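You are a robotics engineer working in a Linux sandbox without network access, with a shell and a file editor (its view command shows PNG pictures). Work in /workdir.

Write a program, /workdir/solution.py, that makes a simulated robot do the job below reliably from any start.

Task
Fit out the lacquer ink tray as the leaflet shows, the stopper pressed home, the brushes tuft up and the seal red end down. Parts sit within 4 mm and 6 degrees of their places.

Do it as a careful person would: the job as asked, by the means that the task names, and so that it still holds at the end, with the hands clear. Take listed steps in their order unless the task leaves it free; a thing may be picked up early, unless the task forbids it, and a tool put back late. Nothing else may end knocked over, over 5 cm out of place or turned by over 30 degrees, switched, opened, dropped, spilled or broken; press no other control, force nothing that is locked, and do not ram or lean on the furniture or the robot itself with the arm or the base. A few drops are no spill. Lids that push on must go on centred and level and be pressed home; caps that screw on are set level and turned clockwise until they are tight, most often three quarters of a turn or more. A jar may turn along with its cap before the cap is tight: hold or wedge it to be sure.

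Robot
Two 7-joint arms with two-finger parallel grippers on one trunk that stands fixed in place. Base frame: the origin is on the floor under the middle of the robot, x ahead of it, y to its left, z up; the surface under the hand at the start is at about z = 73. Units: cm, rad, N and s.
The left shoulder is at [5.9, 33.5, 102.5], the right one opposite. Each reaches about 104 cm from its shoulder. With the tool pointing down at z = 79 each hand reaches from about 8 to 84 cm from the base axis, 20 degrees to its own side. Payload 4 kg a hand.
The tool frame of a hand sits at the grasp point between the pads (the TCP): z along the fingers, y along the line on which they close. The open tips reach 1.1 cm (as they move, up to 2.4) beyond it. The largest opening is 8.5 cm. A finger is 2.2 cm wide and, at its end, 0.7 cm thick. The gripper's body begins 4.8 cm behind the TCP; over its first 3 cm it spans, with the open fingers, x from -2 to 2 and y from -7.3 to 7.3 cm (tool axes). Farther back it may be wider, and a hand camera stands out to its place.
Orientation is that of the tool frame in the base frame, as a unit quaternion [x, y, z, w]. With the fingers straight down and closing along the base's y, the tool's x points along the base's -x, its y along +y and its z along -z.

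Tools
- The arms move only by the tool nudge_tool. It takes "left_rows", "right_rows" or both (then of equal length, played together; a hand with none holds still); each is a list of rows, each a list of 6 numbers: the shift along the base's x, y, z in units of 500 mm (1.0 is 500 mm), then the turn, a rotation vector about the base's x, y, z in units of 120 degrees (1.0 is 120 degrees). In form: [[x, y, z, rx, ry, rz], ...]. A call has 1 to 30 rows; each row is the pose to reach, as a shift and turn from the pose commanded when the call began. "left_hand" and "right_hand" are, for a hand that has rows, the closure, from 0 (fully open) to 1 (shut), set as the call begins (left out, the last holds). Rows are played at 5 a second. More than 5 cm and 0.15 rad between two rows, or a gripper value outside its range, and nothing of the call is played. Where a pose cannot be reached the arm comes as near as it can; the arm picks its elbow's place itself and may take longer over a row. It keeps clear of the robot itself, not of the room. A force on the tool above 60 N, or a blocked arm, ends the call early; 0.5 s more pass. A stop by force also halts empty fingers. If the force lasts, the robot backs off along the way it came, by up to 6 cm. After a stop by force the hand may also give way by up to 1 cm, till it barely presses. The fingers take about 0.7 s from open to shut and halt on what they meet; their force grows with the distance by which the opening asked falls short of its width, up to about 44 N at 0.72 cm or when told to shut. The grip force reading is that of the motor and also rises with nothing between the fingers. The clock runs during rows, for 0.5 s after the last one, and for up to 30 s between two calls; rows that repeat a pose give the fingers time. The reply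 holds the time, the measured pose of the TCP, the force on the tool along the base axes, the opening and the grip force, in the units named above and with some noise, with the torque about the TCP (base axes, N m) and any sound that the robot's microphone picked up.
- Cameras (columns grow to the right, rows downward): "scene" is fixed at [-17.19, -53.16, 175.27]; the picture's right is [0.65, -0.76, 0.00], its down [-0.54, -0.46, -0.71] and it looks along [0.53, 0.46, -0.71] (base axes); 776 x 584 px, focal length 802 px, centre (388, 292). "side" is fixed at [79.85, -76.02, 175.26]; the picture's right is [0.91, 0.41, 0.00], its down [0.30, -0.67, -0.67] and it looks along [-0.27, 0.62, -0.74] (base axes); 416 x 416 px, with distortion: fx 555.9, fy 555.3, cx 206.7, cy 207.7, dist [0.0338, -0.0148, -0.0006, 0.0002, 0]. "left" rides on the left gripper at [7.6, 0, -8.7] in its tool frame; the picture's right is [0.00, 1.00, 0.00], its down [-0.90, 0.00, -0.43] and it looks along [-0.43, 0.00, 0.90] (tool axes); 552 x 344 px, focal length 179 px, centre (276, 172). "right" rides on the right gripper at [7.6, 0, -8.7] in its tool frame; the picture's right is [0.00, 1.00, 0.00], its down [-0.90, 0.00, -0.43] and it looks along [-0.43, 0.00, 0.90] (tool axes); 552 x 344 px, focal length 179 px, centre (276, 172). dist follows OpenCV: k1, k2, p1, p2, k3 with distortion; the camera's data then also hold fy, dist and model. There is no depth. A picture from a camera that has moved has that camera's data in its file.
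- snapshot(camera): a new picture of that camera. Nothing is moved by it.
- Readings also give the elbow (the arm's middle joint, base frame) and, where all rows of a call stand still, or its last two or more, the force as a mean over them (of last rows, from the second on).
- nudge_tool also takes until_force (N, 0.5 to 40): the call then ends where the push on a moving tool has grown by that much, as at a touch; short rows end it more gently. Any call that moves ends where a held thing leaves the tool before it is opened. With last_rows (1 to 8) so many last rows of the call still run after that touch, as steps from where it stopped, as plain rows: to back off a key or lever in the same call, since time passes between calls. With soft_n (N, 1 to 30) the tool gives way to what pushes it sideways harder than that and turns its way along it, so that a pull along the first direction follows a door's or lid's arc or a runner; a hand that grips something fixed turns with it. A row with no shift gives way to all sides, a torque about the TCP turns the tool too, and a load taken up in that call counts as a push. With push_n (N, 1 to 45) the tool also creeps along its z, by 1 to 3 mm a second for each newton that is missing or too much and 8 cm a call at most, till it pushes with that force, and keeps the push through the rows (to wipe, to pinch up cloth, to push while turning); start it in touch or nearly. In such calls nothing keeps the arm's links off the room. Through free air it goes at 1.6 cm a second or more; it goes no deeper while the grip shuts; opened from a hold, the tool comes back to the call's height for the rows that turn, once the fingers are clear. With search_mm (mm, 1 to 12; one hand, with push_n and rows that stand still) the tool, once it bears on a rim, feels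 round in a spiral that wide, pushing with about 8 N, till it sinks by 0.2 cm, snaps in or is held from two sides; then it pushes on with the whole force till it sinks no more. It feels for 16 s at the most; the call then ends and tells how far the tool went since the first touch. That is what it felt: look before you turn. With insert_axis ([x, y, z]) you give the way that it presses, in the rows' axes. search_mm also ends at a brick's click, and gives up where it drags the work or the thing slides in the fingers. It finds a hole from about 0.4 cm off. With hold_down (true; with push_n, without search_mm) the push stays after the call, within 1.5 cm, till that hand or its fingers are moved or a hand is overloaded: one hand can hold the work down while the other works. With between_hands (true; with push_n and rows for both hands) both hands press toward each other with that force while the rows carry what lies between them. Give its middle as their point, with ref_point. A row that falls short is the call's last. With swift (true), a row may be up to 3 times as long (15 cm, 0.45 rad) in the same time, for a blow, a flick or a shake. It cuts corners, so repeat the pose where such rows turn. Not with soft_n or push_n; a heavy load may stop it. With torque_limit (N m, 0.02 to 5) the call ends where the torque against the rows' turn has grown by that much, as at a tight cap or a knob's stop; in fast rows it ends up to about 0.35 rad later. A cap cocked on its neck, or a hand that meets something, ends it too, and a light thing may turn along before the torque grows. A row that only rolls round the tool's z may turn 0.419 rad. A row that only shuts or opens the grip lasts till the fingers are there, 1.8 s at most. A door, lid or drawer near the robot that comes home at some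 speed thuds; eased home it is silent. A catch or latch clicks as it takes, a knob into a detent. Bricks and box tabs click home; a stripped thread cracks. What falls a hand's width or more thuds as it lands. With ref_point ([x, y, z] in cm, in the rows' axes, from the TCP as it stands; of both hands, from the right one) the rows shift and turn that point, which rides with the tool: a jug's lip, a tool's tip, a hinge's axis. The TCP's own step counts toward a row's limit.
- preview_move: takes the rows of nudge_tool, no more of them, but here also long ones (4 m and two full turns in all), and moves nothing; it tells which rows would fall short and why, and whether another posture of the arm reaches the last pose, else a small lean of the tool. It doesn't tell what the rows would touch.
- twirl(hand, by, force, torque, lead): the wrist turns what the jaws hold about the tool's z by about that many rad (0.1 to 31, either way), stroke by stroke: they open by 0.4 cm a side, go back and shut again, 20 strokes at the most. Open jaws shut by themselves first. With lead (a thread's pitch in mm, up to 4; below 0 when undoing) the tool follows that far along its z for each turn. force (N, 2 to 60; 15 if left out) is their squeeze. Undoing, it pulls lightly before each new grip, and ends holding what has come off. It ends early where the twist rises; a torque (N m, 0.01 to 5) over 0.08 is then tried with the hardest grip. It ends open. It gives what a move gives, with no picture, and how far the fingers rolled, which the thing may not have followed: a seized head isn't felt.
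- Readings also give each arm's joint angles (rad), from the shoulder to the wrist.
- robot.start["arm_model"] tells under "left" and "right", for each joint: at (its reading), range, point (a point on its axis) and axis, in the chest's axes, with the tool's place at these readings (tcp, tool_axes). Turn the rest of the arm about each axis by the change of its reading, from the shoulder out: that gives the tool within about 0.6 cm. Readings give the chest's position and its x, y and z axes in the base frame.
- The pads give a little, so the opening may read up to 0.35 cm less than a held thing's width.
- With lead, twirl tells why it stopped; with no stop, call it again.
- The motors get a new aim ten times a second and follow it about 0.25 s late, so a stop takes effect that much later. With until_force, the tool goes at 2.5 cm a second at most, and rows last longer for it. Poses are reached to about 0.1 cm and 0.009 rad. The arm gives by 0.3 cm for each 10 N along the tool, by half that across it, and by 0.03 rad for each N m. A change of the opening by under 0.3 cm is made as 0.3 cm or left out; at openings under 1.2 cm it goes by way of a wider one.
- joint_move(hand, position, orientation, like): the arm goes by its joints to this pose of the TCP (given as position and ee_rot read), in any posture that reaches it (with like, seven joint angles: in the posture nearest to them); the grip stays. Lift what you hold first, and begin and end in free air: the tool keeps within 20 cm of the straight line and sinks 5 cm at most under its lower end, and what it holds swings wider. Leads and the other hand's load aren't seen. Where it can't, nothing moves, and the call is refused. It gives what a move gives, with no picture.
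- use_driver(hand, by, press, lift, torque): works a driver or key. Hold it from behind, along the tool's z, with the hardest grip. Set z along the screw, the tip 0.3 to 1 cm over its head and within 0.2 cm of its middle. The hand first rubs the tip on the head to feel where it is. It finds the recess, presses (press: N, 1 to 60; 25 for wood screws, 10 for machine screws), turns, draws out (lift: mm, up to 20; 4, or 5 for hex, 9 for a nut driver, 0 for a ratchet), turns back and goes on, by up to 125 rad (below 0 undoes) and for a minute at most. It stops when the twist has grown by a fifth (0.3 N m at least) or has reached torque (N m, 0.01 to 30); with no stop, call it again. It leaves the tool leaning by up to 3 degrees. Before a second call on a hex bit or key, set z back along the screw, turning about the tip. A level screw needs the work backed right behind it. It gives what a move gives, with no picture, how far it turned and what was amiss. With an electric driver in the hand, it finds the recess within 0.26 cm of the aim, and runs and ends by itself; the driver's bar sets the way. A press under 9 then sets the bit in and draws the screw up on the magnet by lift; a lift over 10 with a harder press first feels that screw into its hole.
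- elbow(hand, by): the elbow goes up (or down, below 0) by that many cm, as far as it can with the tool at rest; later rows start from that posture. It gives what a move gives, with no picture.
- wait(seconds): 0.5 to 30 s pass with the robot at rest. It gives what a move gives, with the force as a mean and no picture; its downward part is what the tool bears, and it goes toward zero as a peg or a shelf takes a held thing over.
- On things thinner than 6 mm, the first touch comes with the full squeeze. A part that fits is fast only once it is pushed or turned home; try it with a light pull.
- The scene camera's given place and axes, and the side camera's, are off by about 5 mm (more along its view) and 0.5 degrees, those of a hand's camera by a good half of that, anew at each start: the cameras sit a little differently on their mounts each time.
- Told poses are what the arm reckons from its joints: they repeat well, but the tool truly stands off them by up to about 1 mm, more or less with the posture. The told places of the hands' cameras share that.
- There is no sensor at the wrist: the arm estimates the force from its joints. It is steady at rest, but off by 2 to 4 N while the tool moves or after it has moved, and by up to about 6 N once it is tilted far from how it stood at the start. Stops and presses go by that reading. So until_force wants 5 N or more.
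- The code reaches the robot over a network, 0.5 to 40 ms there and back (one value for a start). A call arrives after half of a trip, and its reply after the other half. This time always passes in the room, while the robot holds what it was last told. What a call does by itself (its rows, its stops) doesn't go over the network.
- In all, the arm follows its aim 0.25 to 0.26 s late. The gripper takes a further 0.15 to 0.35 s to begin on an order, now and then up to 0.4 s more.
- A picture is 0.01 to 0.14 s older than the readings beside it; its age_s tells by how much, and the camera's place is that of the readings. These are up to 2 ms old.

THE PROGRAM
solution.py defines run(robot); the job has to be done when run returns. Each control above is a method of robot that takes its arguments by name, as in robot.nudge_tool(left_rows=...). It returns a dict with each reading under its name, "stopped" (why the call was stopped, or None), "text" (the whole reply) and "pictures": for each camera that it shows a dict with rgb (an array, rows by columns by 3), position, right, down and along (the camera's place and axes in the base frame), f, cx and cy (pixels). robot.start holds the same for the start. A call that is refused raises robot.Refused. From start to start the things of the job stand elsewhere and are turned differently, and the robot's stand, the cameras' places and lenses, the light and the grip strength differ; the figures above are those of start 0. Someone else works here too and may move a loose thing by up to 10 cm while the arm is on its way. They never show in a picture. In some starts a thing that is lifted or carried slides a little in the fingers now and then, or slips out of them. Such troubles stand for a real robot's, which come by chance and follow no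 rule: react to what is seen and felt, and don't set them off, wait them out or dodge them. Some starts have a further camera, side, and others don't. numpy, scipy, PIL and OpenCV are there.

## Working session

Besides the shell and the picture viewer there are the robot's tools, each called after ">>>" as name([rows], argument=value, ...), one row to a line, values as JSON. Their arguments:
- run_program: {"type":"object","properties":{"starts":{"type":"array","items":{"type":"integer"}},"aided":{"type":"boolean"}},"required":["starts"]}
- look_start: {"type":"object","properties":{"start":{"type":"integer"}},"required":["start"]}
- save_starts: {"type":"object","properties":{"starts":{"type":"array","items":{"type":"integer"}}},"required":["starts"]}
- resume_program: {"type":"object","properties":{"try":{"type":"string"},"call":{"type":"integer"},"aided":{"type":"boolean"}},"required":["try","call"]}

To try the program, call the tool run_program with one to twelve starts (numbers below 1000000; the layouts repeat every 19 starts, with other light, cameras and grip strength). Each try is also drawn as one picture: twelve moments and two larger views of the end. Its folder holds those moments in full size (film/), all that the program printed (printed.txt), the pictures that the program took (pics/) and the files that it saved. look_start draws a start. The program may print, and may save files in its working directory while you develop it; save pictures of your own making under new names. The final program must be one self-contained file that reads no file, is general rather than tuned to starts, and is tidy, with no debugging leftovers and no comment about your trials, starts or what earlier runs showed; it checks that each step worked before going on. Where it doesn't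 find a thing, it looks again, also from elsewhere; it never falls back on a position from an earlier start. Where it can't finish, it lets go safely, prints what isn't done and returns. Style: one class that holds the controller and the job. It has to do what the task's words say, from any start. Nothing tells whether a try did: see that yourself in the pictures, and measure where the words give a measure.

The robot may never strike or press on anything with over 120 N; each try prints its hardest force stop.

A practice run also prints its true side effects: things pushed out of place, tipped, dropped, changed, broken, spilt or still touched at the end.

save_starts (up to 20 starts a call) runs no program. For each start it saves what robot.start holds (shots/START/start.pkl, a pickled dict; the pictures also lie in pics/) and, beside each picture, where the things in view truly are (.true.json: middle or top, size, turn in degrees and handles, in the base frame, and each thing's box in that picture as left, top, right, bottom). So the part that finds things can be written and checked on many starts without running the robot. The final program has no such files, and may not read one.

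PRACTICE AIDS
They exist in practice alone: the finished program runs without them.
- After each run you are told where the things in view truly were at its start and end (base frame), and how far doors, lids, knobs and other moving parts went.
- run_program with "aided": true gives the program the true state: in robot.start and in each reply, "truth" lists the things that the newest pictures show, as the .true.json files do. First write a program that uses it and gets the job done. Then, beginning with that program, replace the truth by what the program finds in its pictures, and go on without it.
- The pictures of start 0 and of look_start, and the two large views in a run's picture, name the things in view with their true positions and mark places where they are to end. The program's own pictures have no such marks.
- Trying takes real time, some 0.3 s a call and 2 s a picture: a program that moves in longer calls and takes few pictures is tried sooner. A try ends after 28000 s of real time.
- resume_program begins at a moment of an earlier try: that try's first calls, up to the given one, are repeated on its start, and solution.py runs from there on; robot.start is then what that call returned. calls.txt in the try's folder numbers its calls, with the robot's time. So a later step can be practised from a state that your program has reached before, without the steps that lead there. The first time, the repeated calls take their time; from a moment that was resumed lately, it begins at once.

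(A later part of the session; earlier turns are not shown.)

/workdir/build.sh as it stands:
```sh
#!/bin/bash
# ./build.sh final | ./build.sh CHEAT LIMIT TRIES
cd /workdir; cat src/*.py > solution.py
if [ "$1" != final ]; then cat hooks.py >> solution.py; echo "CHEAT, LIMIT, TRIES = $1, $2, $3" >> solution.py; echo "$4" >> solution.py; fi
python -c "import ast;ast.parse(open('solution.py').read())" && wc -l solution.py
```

```bash
cd /workdir; sed -n 420,941p src/f_job.py
```

```text
            pose, totals = self.find(name, self.recent(name), area, SEARCH_TRIALS)
        if earlier_searches or quality(totals) < SEEN:
            for hand in SIDE:
                self.overlook(hand, (0.0, 60.0, -60.0)[earlier_searches % 3])
            pose, totals = self.find(name, self.recent(name), self.board_area(), SEARCH_TRIALS)
        if quality(totals) > GLIMPSED:
            self.put(name, pose)
            self.missing.discard(name)

    def resolve(self, name, trust=0.0):
        """Chooses among a thing's pose and its twins. Returns whether the choice is clear."""
        pose, clear = likeliest(self.nearest(name, 3), self.parts[name], self.poses[name], trust)
        self.put(name, pose)
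        return clear

    def locate(self, name):
        """Looks at a thing from close by, from several sides if need be, until its pose is beyond doubt."""
        views, searches = [], 0
        while name not in self.missing or searches < 3:
            if name in self.missing:
                self.search(name, searches)
                views, searches = [], searches + 1
                continue
            views.append(self.peek(name, views or self.views[-1:]))
            if not self.track(name):
                self.missing.add(name)
            elif self.resolve(name, CLEAR * self.near_seat(name)) or len(views) == 3:
                return
        raise RuntimeError(f"the {name} is not to be found")

    # ---- planning

    def seat(self, name):
        return self.poses[self.parts[name].host] @ self.parts[name].seat

    def transfer(self, name, source, target, allowance=GRAZE, skew=np.eye(4)):
        """The best way to take a part at one pose and let go of it at another, or up to the allowance above.

        With a skew the fingers come turned, to reach further or to find room, and the part follows as they shut.
        """
        part, relief = self.parts[name], self.relief(without=name)
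        frames = [squared(part, pose) @ part.symmetries for pose in (source, target)]
        sites = [site_of(relief, placed(pose, part.solids)) for pose in (source, target)]
        best, allowances = None, (GRAZE, allowance)
        for pinch, hand in itertools.product(part.pinches, SIDE):
            grasps, own = grasps_of(part, pinch)
            pads = shift(z=fingertip(pinch.width) - 0.7)
            skews = pads @ skew @ inverse(pads), np.eye(4)
            ends = [self.discomfort(hand, poses @ grasps[:, grasps.shape[1] // 2, None] @ each)
                    for poses, each in zip(frames, skews)]
            turns, places = np.nonzero(np.isfinite(own + sum(table.min(1) for table in ends)[:, None]))
            grasps, own, ends = grasps[turns, places], own[turns, places], [table[turns] for table in ends]
            for table, poses, each, site, drop in zip(ends, frames, skews, sites, allowances):
                tips = carry(np.float32(grasps @ each), gripper_points(pinch.width)[0]).reshape(-1, 3)
                room = headroom(site.shut, carry(np.float32(poses), tips).reshape(len(poses), len(own), 16, 3))
                table[room.T < 0.12 - drop] = np.inf

            def examine(end, rows, columns):
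                tools = frames[end][columns] @ grasps[rows] @ skews[end]
                cost, gaps, _ = fit_at(sites[end], tools, pinch.width, allowances[end])
                beyond = np.isinf(postures(hand, tools)[1] + postures(hand, shift(z=HOVER) @ tools)[1])
                return np.where(beyond, np.inf, cost), gaps, tools

            found = cheapest(own, ends, lambda *index: examine(*index)[0], best.cost if best else np.inf)
            if found:
                cost, row, columns = found
                _, (gap,), (tool,) = examine(0, [row], columns[:1])
                best = SimpleNamespace(cost=cost, hand=hand, tool=tool, gap=gap, pinch=pinch, grasp=grasps[row],
                                       target=target, allowance=allowance, skew=skew)
        return best

    def resting_places(self, name, slenderness=STOUT):
        """Poses on the bare board, well clear of all else, in which a part can be set down and is not too slender."""
        part, relief = self.parts[name], self.relief(without=name)
        room = cv2.distanceTransform(np.uint8(abs(relief - plain(self.board[2, 3])) < 10), cv2.DIST_L2, 5)
        spot = RELIEF_ORIGIN + CELL * np.array(np.unravel_index(room.argmax(), room.shape))
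        attitudes = {tuple(np.round((attitude @ twin)[2, :3], 1) + 0.0): attitude @ twin
                     for twin in (*part.twins, np.eye(4)) for attitude in part.attitudes}
        poses = [shift(*spot, self.board[2, 3]) @ turn("z", yaw) @ laid(part, attitude)
                 for attitude in attitudes.values() if abs(attitude[2, :3]) @ part.size < slenderness * part.size.min()
                 for yaw in range(0, 360, 45)]
        return [pose for pose in poses if headroom(relief, carry(pose, part.edges.points)) > -0.05]

    def plan(self, name, aside=False):
        """The next transfer of a part, if any: into its seat, or aside, to a place from which it is better to take."""
        source, seat, allowance = self.poses[name], self.seat(name), self.parts[name].allowance
        rolls = [turn("x", roll) for roll in (0, -8, 8, -16, 16)]
        directs = (self.transfer(name, source, seat, allowance, roll) for roll in rolls if not aside)
        direct = next(filter(None, directs), None)
        if direct and (direct.cost < 6.5 or name in self.staged):
            return direct
        stages = []
        for place in self.resting_places(name):
            onward = self.transfer(name, place, seat, allowance)
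            if onward or angle(place[2, :3], source[2, :3]) < 35:
                stages.append((onward.cost if onward else np.inf, place))
        stages.sort(key=lambda stage: stage[0])
        for skew in [turn("z", twist) for twist in (0, -20, 20, -35, 35)] + rolls[1:]:
            for cost, place in stages:
                if direct and direct.cost < cost + 1.5:
                    break
                first = self.transfer(name, source, place, GRAZE, skew)
                if first and not (direct and direct.cost < first.cost + 1.5):
                    return first
            if direct:
                break
        return direct

    def shoving(self, name):
        """The pose of the tool behind a part, and the way from there, for a push that makes it easy to take, if any."""
        part, pose, relief = self.parts[name], self.poses[name], self.relief(without=name)
        points, centre, site = carry(pose, part.edges.points), carry(pose, part.balance), site_of(relief, [])
        level, narrowed = heights(relief, centre), widened(relief, -0.1)
        x, y = pose[:2, part.size.argmax()] if part.size.max() > 6.0 else self.board[:2, 0]
        fingers = np.array([upright(side, 0.0, 0.15, yaw, lean) @ shift(-0.7 * np.sign(lean), 0.0, -fingertip(0.0))
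                            for side in (-0.8, -0.4, 0.0, 0.4, 0.8) for yaw in (0, 180) for lean in range(-45, 46, 15)])
        options = [(np.inf, None, None)]
        for heading in np.degrees(np.arctan2(y, x)) + np.arange(0, 360, 90):
            frame = shift(*centre[:2], level) @ turn("z", heading)
            starts = frame @ shift(y=carry(inverse(frame), points)[:, 1].min() - 0.7 - SHOVE_LEAD) @ fingers
            cramped, costs = np.min([self.discomfort(hand, starts) for hand in SIDE], 0), []
            for way in np.outer(np.arange(0.0, 16.0, SHOVE_LEAD), frame[:3, 1]):
                cramped[np.isinf(fit_at(site, shift(*way) @ starts, 0.0, 0.0)[0])] = np.inf
                if (cramped.min() == np.inf or headroom(narrowed, points + way) < -0.15
                        or heights(relief, centre + way + frame[:3, 1]) < level - 0.1):
                    break
                grasp = self.transfer(name, shift(*way) @ pose, shift(*way) @ pose) if way.any() else None
                costs.append(grasp.cost + 0.3 * len(costs) if grasp else np.inf)
                options.append((max(costs[-2:]) + cramped.min(), starts[cramped.argmin()], way))
        cost, start, way = min(options, key=lambda option: option[0])
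        return (self.choose(start[None], 0.0), way + SHOVE_LEAD * unit(way)) if cost < np.inf else None

    def hindrance(self, name):
        """The nearest loose part beside this one that is stout enough to be set aside."""
        points = carry(self.poses[name], self.parts[name].edges.points)
        gaps = {other: clearance(points, placed(self.poses[other], self.parts[other].solids), 4.0).min()
                for other in set(STEPS) - self.done - self.missing - {name}}
        for other in sorted(gaps, key=gaps.get):
            size = self.parts[other].size
            if gaps[other] < 4.0 and size.max() < STOUT * size.min() and self.plan(other, aside=True):
                return other
        raise RuntimeError("the fingers cannot take it where it lies")

    def placing(self, targets, allowance):
        """The best of these poses for the part as it is held, with the opening and the height for letting go.

        One to which the part can be carried low is preferred.
        """
        part, relief, options = self.parts[self.held], self.relief(), []
        for target in targets:
            tools = target @ part.symmetries @ inverse(self.hold)
            cost, gaps, drops = fit_at(site_of(relief, placed(target, part.solids)), tools, self.width, allowance)
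            cost += self.discomfort(self.hand, tools)
            options += [SimpleNamespace(cost=cost[k], pose=target @ part.symmetries[k], symmetry=part.symmetries[k],
                                        gap=gaps[k], drop=drops[k]) for k in np.flatnonzero(cost < np.inf)]
        if not options:
            raise RuntimeError("it cannot be set down as it is held")
        options.sort(key=lambda option: option.cost)
        for option in options[:12]:
            above = shift(z=part.depth + 2.5) @ option.pose @ inverse(self.hold)
            if option.cost < options[0].cost + 2.0 and self.route(above) is not None:
                return option
        return options[0]

    # ---- handling

    def approach(self, name, aside):
        """Brings the open hand over a part, and plans anew until a look from there bears the plan out."""
        plan = self.plan(name, aside)
        for count in range(6):
            before = self.poses[name]
            if plan:
                self.use(plan.hand)
                self.travel(shift(z=HOVER) @ plan.tool, plan.gap)
                self.look()
                if not self.track(name):
                    self.missing.add(name)
            else:
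                self.make_room(name)
            if not plan or name in self.missing or apart(self.parts[name], before, self.poses[name]) > 0.8:
                self.locate(name)
                plan = self.plan(name, aside)
                continue
            self.resolve(name, CLEAR)
            plan = self.transfer(name, self.poses[name], plan.target, plan.allowance, plan.skew)
            plan = plan or self.plan(name, aside)
            if plan and plan.hand == self.hand and (count or self.at(shift(z=HOVER) @ plan.tool, 0.7, 0.1)):
                return plan
        raise RuntimeError("it does not stay in its place")

    def take(self, name, plan):
        """Grips a part as planned and lifts it a little."""
        above, width = shift(z=HOVER) @ plan.tool, plan.pinch.width
        if not self.at(above, 0.7, 0.1):
            self.travel(above, plan.gap)
        if abs(self.gap() - plan.gap) > 0.3:
            self.grip(plan.gap)
        self.trim(above, 0.2)
        idle = self.force()[2]
        if not self.glide(plan.tool, until_force=8.0) and self.force()[2] < idle + 6.0:
            self.trim(plan.tool, 0.14)
        if self.tool()[2, 3] > plan.tool[2, 3] + 0.25 or self.force()[2] > idle + 10.0:
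            raise RuntimeError("the fingers met something on their way down")
        off = difference(np.eye(4), inverse(self.tool()) @ plan.tool)
        self.since[name] = self.count
        self.missing.add(name)
        self.clasp(width - 0.35, width + 0.35 if plan.skew[0, 0] == 1 else plan.gap - 0.2)
        self.missing.discard(name)
        self.held, self.width = name, round(self.gap(), 1)
        self.hold = self.grasp = rigid(off * (1, 0, 1, 0, 1, 0)) @ inverse(plan.grasp)
        self.glide(shift(z=1.5) @ self.tool(), 0.8)
        if self.gap() > width + 0.1 and len(self.parts[name].symmetries) <= 4:
            raise RuntimeError("it sits askew in the fingers")

    def make_room(self, name):
        """Frees a part that the fingers cannot take: by a push, or else by setting aside what hems it in."""
        push = self.shoving(name)
        if push:
            self.shove(name, *push)
        else:
            other = self.hindrance(name)
            self.locate(other)
            self.move(other, aside=True)

    def shove(self, name, start, way):
        """Pushes a part along the ground with the shut fingers, lengthwise or sideways, to where it has more room."""
        self.travel(shift(z=HOVER) @ start, 0.0)
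        self.trim(shift(z=HOVER) @ start, 0.2)
        self.since[name] = self.count
        if not self.glide(start, until_force=8.0):
            self.glide(shift(*way) @ start, 0.5, until_force=8.0)
            self.put(name, shift(*self.tool()[:3, 3] - start[:3, 3] - SHOVE_LEAD * unit(way)) @ self.poses[name])
            self.glide(shift(*-SHOVE_LEAD * unit(way)) @ self.tool())
        self.glide(shift(z=HOVER) @ self.tool())

    def clasp(self, least, most):
        """Shuts the fingers, and opens them again unless they halt between these openings."""
        gap, self.plumb = self.gap(), -self.tool()[2, :3]
        self.grip(0.0)
        if not least < self.gap() < most:
            self.grip(gap)
            raise RuntimeError("the fingers did not close on it")

    def meeting(self, name, taker):
        """Where to hold the part for the other hand, and the grasp with which that can take it and seat it."""
        part, seat = self.parts[name], self.seat(name)
        width = part.pinches[0].width
        grasps = np.array([shift(x, 0.0, part.size[2] + fingertip(width) - 1.0) @ DOWN @ turn("z", flip)
                           for x in np.arange(-4.0, 4.1, 0.5) for flip in (0, 180)])
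        cost = fit_at(site_of(self.relief(), placed(seat, part.solids)), seat @ grasps, width, 0.0)[0]
        cost += self.discomfort(taker, seat @ grasps) + part.heft * abs(grasps[:, 0, 3])
        giver = placed(inverse(self.hold), gripper_solids(PASSING_GAP))
        points = np.vstack(gripper_points(PASSING_GAP)[1:])
        cost += [np.inf if clearance(carry(grasp, points), giver).min() < 1.5 else 0.0 for grasp in grasps]
        poses = np.array([shift(x, 0.0, 99.0) @ turn("z", yaw) @ turn("x", roll)
                          for x in (45.0, 55.0) for yaw in range(0, 360, 15) for roll in (-45, 45)])
        tools = poses @ inverse(self.hold)
        cost = cost + self.discomfort(taker, poses[:, None] @ grasps)
        cost += (self.discomfort(self.hand, tools) + 20 * SIDE[self.hand] * tools[:, 1, 2])[:, None]
        if cost.min() == np.inf:
            raise RuntimeError("the other hand cannot take it")
        place, grasp = np.unravel_index(cost.argmin(), cost.shape)
        return tools[place], grasps[grasp]

    def pass_over(self, name):
        """Passes a part that is held by its top and bottom to the other hand, which takes it by its sides."""
        giver, (taker,) = self.hand, set(SIDE) - {self.hand}
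        place, grasp = self.meeting(name, taker)
        self.travel(place)
        self.sight_load(self.look())
        tool, width = self.poses[name] @ grasp, self.parts[name].pinches[0].width
        self.hand, self.held, keeper = taker, None, giver
        try:
            self.travel(tool @ shift(z=-10.0), PASSING_GAP)
            self.glide(tool, until_force=8.0)
            self.trim(tool, 0.14)
            self.clasp(width - 0.35, width + 0.35)
            off = difference(np.eye(4), inverse(self.tool()) @ tool)
            self.hold = self.grasp = rigid(off * (1, 0, 1, 0, 1, 0)) @ inverse(grasp)
            self.hand, self.width, keeper = giver, round(self.gap(), 1), taker
            self.grip(PASSING_GAP)
        finally:
            self.glide(self.tool() @ shift(z=-10.0))
            self.use(keeper)
            self.held = name

    def sight_load(self, view, touched=False):
        """Corrects the held part's pose by this view. Too little shows of a small part to tell that it has slid."""
        part, pose, sights = self.parts[self.held], view.tool @ self.grasp, self.sights(self.held, [view])
        pads, leave = carry(view.tool, np.array([0.0, 0.0, fingertip(self.width) - 0.8])), 0.06
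        if pose[2, 2] * part.size[2] > 10.0:
            pose, leave = footed(view, part, pose, touched), 0.01
        elif not part.small:
            pose = slipped(sights[0], part, pose, pads, self.plumb, touched)
        stiffness = springs([leave, 0.05, leave, 0.4, 0.05 if part.tall else 2.0, 0.4], view.tool[:3, :3])
        self.put(self.held, align(sights, part, pose, stiffness, (3, 2, 2), about=carry(inverse(pose), pads)))
        self.grasp, self.hold = inverse(view.tool) @ pose, inverse(view.tool) @ self.poses[self.held]

    def gain(self, name, view, poses):
        """How much better this view bears out the second pose than the first, for a thing with all that is in it."""
        totals = np.zeros((2, 4))
        for each in (name, *self.riders(name)):
            sights, place = self.sights(each, [view]), inverse(self.poses[name]) @ self.poses[each]
            totals += [judge(sights, self.parts[each], pose @ place) for pose in poses]
        return quality(totals[1], trust=12.0) - quality(totals[0], trust=12.0)

    def sight_seat(self, name, view, touched=False):
        """A part's seat as this view shows it. The noted pose of its host is corrected as well.

        A view from low down cannot tell distance from height. It corrects the height only, or after a touch,
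        which may have shifted the host, the distance only.
        """
        part = self.parts[name]
        host, pose, sights = self.parts[part.host], self.poses[part.host], self.sights(part.host, [view])
        ray = carry(pose, part.seat[:3, 3]) - view.pose[:3, 3]
        low = angle(ray, DOWN[2, :3]) > LOW_VIEW
        if low:
            axes = turn("z", np.degrees(np.arctan2(ray[1], ray[0])))[:3, :3]
            distance, height = (0.1, 0.002) if touched else (0.002, 0.1)
            guesses, stiffness = [pose], springs([distance, 0.3, height, 0.02, 0.02, 0.5], axes)
        else:
            moved = polish(sights, host, pose, leeway(host, 0.4) * (1, 1, 0.03, 0.03, 0.03, 1), rounds=6)
            guesses, stiffness = [pose, flat(moved, pose[2, 3])], springs([0.3, 0.3, 0.05, 0.25, 0.25, 2.0])
        rivals = [align(sights, host, each, stiffness, (3, 2, 2), about=part.seat[:3, 3]) for each in guesses]
        fits = [quality(judge(sights, host, rival), trust=12.0) for rival in rivals]
        if max(fits) < GLIMPSED:
            self.missing.update((part.host, "tray"))
            raise RuntimeError(f"the {part.host} is not in its place")
        doubt = 0.08 if part.host == "tray" else 0.02
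        seen = rivals[int(fits[-1] > fits[0] + 0.05 and self.gain(part.host, view, rivals) > doubt)]
        self.put(part.host, flat(seen, (seen if low else pose)[2, 3]))
        return seen @ part.seat

    def insert(self, name):
        """Sets the held part into its seat: aims by sight, then lowers it by touch until it is in its guides.

        The foot of a tall part is first seen from where it shows clear of its hole. Sight leaves open how far off
        that foot is; a touch on the rim tells that, too.
        """
        part, placing = self.parts[name], self.placing([self.seat(name)], self.parts[name].allowance + 0.5)
        seat, across = self.seat(name), np.eye(4)

        def aim(height):
            return shift(z=height) @ across @ seat @ placing.symmetry @ inverse(self.hold)

        self.travel(aim(part.depth + 2.5))
        ray = (self.tool() @ (self.cameras[self.hand] - self.hold))[:3, 3]
        standoff = np.clip(0.5 + part.tall * (part.size[0] + 0.2) * ray[2] / np.hypot(*ray[:2]), 0.8, 2.2)
        for count, (x, y) in enumerate(PROBES):
            for height in (0.3,) if count else (standoff, 0.3):
                view = self.look()
                self.sight_load(view, touched=count > 0)
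                seat = self.sight_seat(name, view, touched=count > 0)
                across = shift(*(flat(view.tool, 0.0)[:3, :2] @ (x, y)))
                self.trim(aim(part.depth + height), min(height / 5, 0.16))
            site = site_of(self.relief(), placed(seat, part.solids))
            _, gap, drop = fit_at(site, aim(0.0)[None], self.width, 9.0)[:, 0]
            touched = self.glide(aim(min(drop, part.allowance) or -0.6), 0.5, until_force=6.0)
            height = self.tool()[2, 3] - aim(0.0)[2, 3]
            if part.small and height < -part.snug:
                break
            if not touched or height < part.snug or part.depth <= 0.5 and count >= 2:
                return self.release(gap)
            if part.tall or height > part.depth + 0.25:
                way = capped(ray) if part.tall else np.array([0.0, 0.0, 1.0])
                self.grasp = self.hold = shift(*(part.depth - height) * way @ self.tool()[:3, :3]) @ self.hold
            self.glide(shift(z=standoff) @ self.tool())
        self.missing.update((part.host, "tray"))
        raise RuntimeError("it does not go in")

    def set_down(self, places):
        """Sets the held part down on the board, at the best of these places."""
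        placing = self.placing(places, 0.8)
        self.travel(shift(z=2.0) @ placing.pose @ inverse(self.hold))
        self.sight_load(self.look())
        self.trim(shift(z=1.0) @ placing.pose @ inverse(self.hold), 0.3)
        self.glide(shift(z=placing.drop or -1.2) @ placing.pose @ inverse(self.hold), 0.5, until_force=6.0)
        self.release(placing.gap)

    def release(self, gap):
        self.since[self.held], self.held = self.count, None
        self.grip(gap)
        self.glide(shift(z=HOVER + 0.5) @ self.tool())

    def let_go(self):
        """Frees the hand after a step went wrong. A held part goes onto the bare board, or else straight down."""
        with contextlib.suppress(RuntimeError):
            self.glide(shift(z=2.0 if self.held else HOVER) @ self.tool())
            if self.held:
                self.set_down(self.resting_places(self.held, np.inf))
        with contextlib.suppress(RuntimeError):
            if self.held:
                self.glide(shift(z=-20.0) @ self.tool(), until_force=6.0)
                self.release(self.width + 1.0)

    def press(self, name):
        """Presses a part home with the shut fingers in small steps that keep the push straight, then eases off."""
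        top = carry(self.poses[name], np.r_[0.0, 0.0, self.parts[name].size[2]])
        tools = np.array([upright(*top, yaw) @ shift(z=-fingertip(0.0)) for yaw in range(0, 360, 15)])
        tool = self.choose(tools, fit_at(site_of(self.relief(without=name), []), tools, 0.0, 0.0)[0])
        self.travel(shift(z=1.5) @ tool, 0.0)
        self.trim(shift(z=0.8) @ tool, 0.12)
        idle = self.force()
        self.glide(shift(z=-0.6) @ tool, 0.5, until_force=7.0)
        spot, way, push = self.tool()[:3, 3], np.zeros(3), self.force() - idle
        for _ in range(26):
            last, step = self.snapped, np.r_[(spot - self.tool()[:3, 3] + SIDEWAYS_GIVE * push)[:2], -0.2]
            self.play([shift(*step) @ self.tool()] * 3)
            way, push = way + step, self.force() - idle
            if last or push[2] > PRESS_FORCE or self.tool()[2, 3] < tool[2, 3] - 0.9:
                break
        self.glide(shift(*-way + (0.0, 0.0, 0.3)) @ self.tool(), 0.2)
        self.glide(shift(z=HOVER + 1.0) @ self.tool())
        if not self.snapped and push[2] < PRESS_FORCE:
            raise RuntimeError("it does not take the push")
        self.put(name, self.seat(name))

    def misfit(self, name, pose, seat):
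        """How far a part at this pose is from a seat, where 1 is as far as it may be. One with much play gets less."""
        part = self.parts[name]
        points = np.array([np.zeros(3), part.middle * (0, 0, 1)])
        off = np.linalg.norm(carry(pose, points) - carry(seat, points), axis=1).max()
        off /= 0.32 if part.play > 0.2 else 0.4
        if len(part.symmetries) > 4:
            return max(off, angle(pose[:3, 2], seat[:3, 2]) / 6)
        turns = [np.linalg.norm(difference(seat, pose @ symmetry)[3:]) for symmetry in part.symmetries]
        return max(off, np.degrees(min(turns)) / 6)

    def near_seat(self, name):
        return name != "tray" and self.misfit(name, self.poses[name], self.seat(name)) < 1.2

    def seated(self, name, view):
        """Whether this view shows a part in its seat, the right way round."""
        part, seat = self.parts[name], self.sight_seat(name, view)
        sights = self.sights(name, [view])
        floors = plain(seat[2, 3]), self.floors(name)[1]
        snug = polish(sights, part, seat, np.array([part.play, part.play, 0.001, 0.001, 0.001, 0.001]) / 2, rounds=6)
        beside = seat @ rigid(np.outer(np.arange(-4.0, 4.1, 0.5), np.eye(6)[part.size[:2].argmax()]))
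        loose = polish(sights, part, fittest(sights, part, rested(part, beside, floors)), leeway(part, 0.4), floors)
        rivals = [align(sights, part, snug, springs([part.play, part.play, 0.04, 0.3, 0.3, 2.0]), (3, 2, 2)),
                  align(sights, part, loose, springs([0.2] * 3 + [3] * 3), (2, 2))]
        fits = [quality(judge(sights, part, rival)) for rival in rivals]
        pose = rivals[int(fits[1] > fits[0] + (0.15 if part.tall or part.small else 0.05))]
        twin, clear = likeliest(sights, part, pose)
        pose = twin if clear else pose
        if max(fits) < GLIMPSED or self.misfit(name, pose, seat) > 0.8:
            return False
        self.put(name, pose)
        return True

    def sits(self, name, view):
        """Whether a part is in its seat. A brush may lean along the view, so it is looked at from the side too."""
        return self.seated(name, view) and ("brush" not in name or self.seated(name, self.peek(name, [view])))

    def stays(self, name):
        """Whether a part that was seated still is. A look that says no is checked from another side."""
        view = self.peek(name)
        return self.seated(name, view) or self.seated(name, self.peek(name, [view]))

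    # ---- the leaflet's steps

    def move(self, name, aside=False):
        """Takes a part to its seat, or to the bare board, aside or for a new grip. Returns whether it is seated."""
        plan = self.approach(name, aside)
        self.take(name, plan)
        if plan.pinch.passing:
            self.pass_over(name)
        elif np.linalg.norm((plan.target - self.seat(name))[:3, 3]) > 1.5:
            self.set_down([plan.target])
            self.staged.add(name)
            return False
        self.insert(name)
        return self.sits(name, self.look())

    def attempt(self, name):
        """One go at a step, or a second look at one that is done. Returns whether the part is then in its seat.

        A stopper that was heard to snap home is one with the dropper, and is left alone.
        """
        for host in ("tray", self.parts[name].host):
            if host in self.missing:
                self.locate(host)
        if name == "stopper" and self.snapped or name in self.done and self.stays(name):
            return True
        self.done.discard(name)
        self.locate(name)
        if not (self.near_seat(name) and self.sits(name, self.views[-1]) or self.move(name)):
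            return False
        if name == "stopper":
            self.press(name)
            return self.snapped or self.stays(name)
        return True

    def fit(self, name):
        """Brings a part into its seat, trying again where that goes wrong."""
        trouble = "it does not stay in its seat"
        for _ in range(8):
            try:
                if self.attempt(name):
                    self.done.add(name)
                    self.handicaps = dict.fromkeys(SIDE, 0.0)
                    return
            except (RuntimeError, ValueError) as error:
                trouble = error
                self.let_go()
        raise RuntimeError(f"{name}: {trouble}")

    def run(self):
        try:
            self.survey()
            for name in STEPS:
                self.fit(name)
        except RuntimeError as error:
            print(f"Stopped ({error}).")
        with contextlib.suppress(RuntimeError):
            self.park()
        undone = [name for name in dict.fromkeys(STEPS) if name not in self.done]
        print("Not done: " + ", ".join(undone) if undone else "The ink tray is fitted out.")


def run(robot):
    InkTrayJob(robot).run()
```

```bash
cd /workdir; cat hooks.py; ./build.sh False 700 8 'STEPS[:] = STEPS[:10]'
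```

```text
# ======================================================================= development only
import pickle, sys, time, traceback
np.set_printoptions(precision=2, suppress=True, linewidth=250)
_NAME = {'purple inkstone': 'inkstone', 'ink stick rest': 'rest', 'vermilion ink stick': 'ink stick', 'copper water dropper': 'dropper',
         'seal paste pot': 'pot', 'blue porcelain lid': 'lid', 'walnut brush stand': 'stand', 'bamboo writing brush': 'bamboo brush',
         'black writing brush': 'black brush', 'red writing brush': 'red brush', 'green stone seal': 'seal', 'brass stopper': 'stopper',
         'lacquer ink tray': 'tray'}
_Q = []
_quality = quality
def quality(totals, trust=0.0):
    _Q.append(_quality(totals, trust)); return _Q[-1]
class TimeUp(Exception): pass
DROPS, RESUME = [], None
class DevJob(InkTrayJob):
    def __init__(s, robot):
        s.logf = open('log.txt', 'w'); s.fuse = None; s.rng = np.random.default_rng(int(abs(robot.start['left_position'][0] * 1000))); s.states = []; s.truth = {}; s.events = []; s.name = ''; s.verbose = False; s.given_up = set()
        class Tap:
            def __getattr__(_, k): return getattr(robot, k)
            def snapshot(_, camera): s.snap = robot.snapshot(camera=camera); return s.snap
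        if RESUME:
            Tap.start = {**robot.start, 'pictures': {h: robot.snapshot(camera=h)['pictures'][h] for h in SIDE}}
        super().__init__(Tap())
    def survey(s):
        if not RESUME: return super().survey()
        import base64; st = pickle.loads(base64.b64decode(RESUME))
        s.poses, s.done, s.cameras, s.board_colours, s.hand = st['poses'], set(st['done']), st['cameras'], st['colours'], st['hand']
        s.since = dict.fromkeys(s.poses, 0); s.missing = st['more']['missing']; s.lay_board(st['board']); STEPS[:] = st['steps']; s.look()
    def hindrance(s, n):
        r = super().hindrance(n); s.ev('aside', r); return r
    def shove(s, n, *a):
        s.ev('shove', n); s.verbose = True
        try: super().shove(n, *a)
        finally: s.verbose = False
    def p(s, *a): print('%5.0f' % s.reading['t'], *a, file=s.logf, flush=True)
    def ev(s, *a): s.p('!!', *a); s.events.append('%.0f ' % s.reading['t'] + ' '.join(map(str, a)))
    def q(s): r = np.array(_Q); _Q.clear(); return r
    def err(s, n):
        t = s.truth.get(n)
        if t is None or n not in s.poses: return ''
        part, pose = s.parts[n], s.poses[n]; per = 360 / len(part.symmetries)
        dy = (np.degrees(np.arctan2(pose[1, 0], pose[0, 0])) - t['yaw'] + per / 2) % per - per / 2 if per > 20 else 0
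        return 'err %s yaw %.1f tilt %.1f/%d' % (carry(pose, part.middle) - t['centre'], dy, np.degrees(np.arccos(np.clip(pose[2, 2], -1, 1))), t['tilt'])
    def command(s, control, **k):
        if s.reading['t'] > LIMIT: raise TimeUp
        try: super().command(control, **k)
        finally:
            r, h = s.reading, s.hand; sound = [x for x in r if 'sound' in x or 'heard' in x]
            if r['stopped'] or sound or s.verbose or k.get('until_force', 9.0) != 9.0 or control != 'nudge_tool':
                s.p('    ', control[:5], h[0], {a: b for a, b in k.items() if a in ('until_force', 'push_n')}, np.array(r[h + '_position']), 'F', r[h + '_force'], 'T', r[h + '_ft_torque'], 'gap', r[h + '_finger_gap'], r[h + '_finger_force'],
                    (r['stopped'] or '').split('): ')[-1][:45], [(x, r[x]) for x in sound])
                if sound and 'snap' not in str(r[sound[0]]): s.ev('sound', r[sound[0]])
            extra = [l for l in r['text'].split('\n') if l and l.split(':')[0] not in r and not l.startswith('stopped')]
            if extra: s.p('     text', ' | '.join(extra)[:200])
    def look(s, hand=None):
        v = super().look(hand); hand = v.hand
        for t in s.snap.get('truth') or []: s.truth[_NAME.get(t['name'], t['name'])] = t
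        s.states.append(dict(tag=sys._getframe(1).f_code.co_name, name=s.name, hand=hand, tool=v.tool, gap=v.gap, number=v.number, t=s.reading['t'],
                             poses=dict(s.poses), since=dict(s.since), done=list(s.done), more=dict(missing=set(s.missing), staged=set(s.staged)), cameras=dict(s.cameras), board=s.board, colours=dict(s.board_colours),
                             held=s.held, plumb=s.plumb, hold=s.hold, grasp=s.grasp, width=s.width, truth=dict(s.truth), joints=s.reading[hand + '_joint angles'],
                             lens={k: x for k, x in s.snap['pictures'][hand].items() if k != 'rgb'}))
        s.p('  look', v.number, s.states[-1]['tag'], hand[0]); _Q.clear()
        return v
    def travel(s, goal, gap=None):
        super().travel(goal, gap); d = difference(s.tool(), goal); a, c = postures(s.hand, goal)
        s.p('    travel', s.hand[0], goal[:3, 3], goal[:3, 2], 'miss', d[:3], np.round(d[3:] * 1000), 'q', np.array(s.reading[s.hand + '_joint angles']), a[4:], 'c %.1f' % c)
    def sweep_to(s, goal, gap=None):
        t = s.reading['t']; r = super().sweep_to(goal, gap)
        if not r: s.ev('no sweep', s.name, 'held' * bool(s.held), 'moved' * (t != s.reading['t'])); s.p('    from', s.tool()[:3, 3], s.tool()[:3, 2], s.reading[s.hand + '_joint angles'], 'to', goal[:3, 3], goal[:3, 2])
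        return r
    def trim(s, goal, slack):
        s.trims = [difference(s.tool(), goal)]; super().trim(goal, slack)
        s.p('    trim %.2f' % slack, len(s.trims) - 1, ' '.join('%d' % x for x in np.round(s.trims[-1] * [100, 100, 100, 1000, 1000, 1000])))
    def correct_camera(s, views):
        c = s.cameras[s.hand]; super().correct_camera(views); s.p('cal', s.hand, difference(np.eye(4), inverse(c) @ s.cameras[s.hand]) * [1, 1, 1, 57, 57, 57], s.err('tray'))
    def find(s, n, views, area, count=10):
        pose, fit = super().find(n, views, area, count)
        if count < 10: _Q.clear(); quality(fit); return pose, fit
        old = s.poses.get(n); s.poses[n] = pose; s.p('find', n, len(views), 'q %.2f m %.0f' % (quality(fit), merit(fit)), s.err(n)); _Q.clear()
        if old is None: del s.poses[n]
        else: s.poses[n] = old
        return pose, fit
    def track(s, n):
        r = super().track(n); s.p('  track', n, r, s.q(), s.err(n)); return r
    def search(s, n, k): s.ev('search', n, k); super().search(n, k)
    def pass_over(s, n):
        s.ev('pass', n); s.verbose = True
        try: super().pass_over(n)
        finally: s.verbose = False
    def set_down(s, places): s.ev('set down', s.held); super().set_down(places)
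    def resolve(s, n, trust=0.0):
        r = super().resolve(n, trust); s.p('  resolve', n, r, s.err(n)); t = s.truth.get(n); part = s.parts[n]
        if t and t['tilt'] < 45 and part.twins:
            c = [s.poses[n] @ w for w in (np.eye(4), *part.twins)]
            k = int(np.argmin([min(np.linalg.norm(difference(p @ y, turn('z', t['yaw']))[3:]) for y in part.symmetries) for p in c]))
            if np.linalg.norm(difference(c[0], c[k])[3:]) > 0.08: s.ev('twin wrong', n, bool(r), round(np.degrees(np.linalg.norm(difference(c[0], c[k])[3:]))))
        return r
    def play(s, poses, gap=None, **o):
        if s.held and s.fuse is not None and 'until_force' not in o and gap is None:
            if s.fuse < len(poses):
                k, n = s.fuse, s.held; s.fuse = None; DROPS.remove(n)
                if k: super().play(poses[:k])
                s.ev('DROP', n, s.tool()[:3, 3]); s.held = None; s.missing.add(n)
                super().play((list(poses[k:]) + [poses[-1]] * 3)[:3], s.width + 2.0)
                raise RuntimeError('dropped on purpose')
            s.fuse -= len(poses)
        return super().play(poses, gap, **o)
    def release(s, gap): s.fuse = None; super().release(gap)
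    def take(s, n, plan):
        s.fuse = int(s.rng.integers(7, 22)) if n in DROPS else None
        s.p('take', n, plan.hand, 'cost %.1f' % plan.cost, 'lean %.0f' % angle(plan.tool[:3, 2], np.array([0, 0, -1.])), 'gap', plan.gap, 'skew' * int(plan.skew[1, 1] < 1), 'grasp', plan.grasp[:3, 3], plan.grasp[:3, 2], s.err(n))
        super().take(n, plan); s.p('  held', s.gap(), s.reading[s.hand + '_finger_force'], s.reading[s.hand + '_force'])
    def sight_load(s, view, touched=False):
        g = s.grasp; super().sight_load(view, touched); pads = shift(z=fingertip(s.width) - .8); d = difference(pads, s.hold @ inverse(g) @ pads)
        s.p('  load', s.q(), d[:3], np.degrees(d[3:]), s.err(s.held))
        if not np.allclose(s.grasp, g, atol=0.003): s.ev('slid', s.held, d[:3], np.round(np.degrees(d[4]), 1))
    def sight_seat(s, n, view, touched=False):
        old = s.seat(n)
        try: seat = super().sight_seat(n, view, touched)
        finally: q = s.q()
        d = difference(old, seat); s.p('  seat', q, d[:3], np.degrees(d[3:]), s.err(s.parts[n].host)); return seat
    def glide(s, goal, pace=1.5, **k):
        r = super().glide(goal, pace, **k)
        if sys._getframe(1).f_code.co_name == 'trim': s.trims.append(difference(s.tool(), goal))
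        if s.held and 'until_force' in k and sys._getframe(1).f_code.co_name == 'insert':
            h = (s.poses[s.held] - s.seat(s.held))[:3, 3]; s.p('  sunk to', h); s.probes += 1
        return r
    def insert(s, n):
        s.probes = 0
        try: return super().insert(n)
        finally:
            if s.probes > 1: s.ev('probes', n, s.probes)
    def press(s, n):
        s.verbose = True
        try: super().press(n)
        finally: s.verbose = False
    def seated(s, n, view):
        r = super().seated(n, view); s.p('  seated', n, r, s.q(), 'misfit %.2f' % s.misfit(n, s.poses[n], s.seat(n)), s.err(n))
        if not r: s.ev('unseated', n)
        return r
    def attempt(s, n):
        s.p('=== attempt', n); s.tries += 1
        if s.tries > TRIES: raise StopIteration
        try: return super().attempt(n)
        except RuntimeError as e: s.ev('FAIL', n, str(e)[:60]); raise
    def fit(s, n):
        s.name = n; s.tries = 0
        if n in s.given_up: return
        try: super().fit(n)
        except (RuntimeError, StopIteration): s.ev('GAVE UP', n); s.given_up.add(n)
def run(robot):
    job = DevJob(robot)
    try: job.run()
    except TimeUp: job.ev('TIME UP')
    except Exception: job.ev(traceback.format_exc()[-500:])
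    finally:
        pickle.dump(job.states, open('states.pkl', 'wb')); open('events.txt', 'w').write('\n'.join(job.events) + '\n'); print(len(job.events), 'events, t', job.reading['t'], 'cpu', round(time.process_time()), 'MB', __import__('resource').getrusage(0).ru_maxrss // 1024)
2295 solution.py
```

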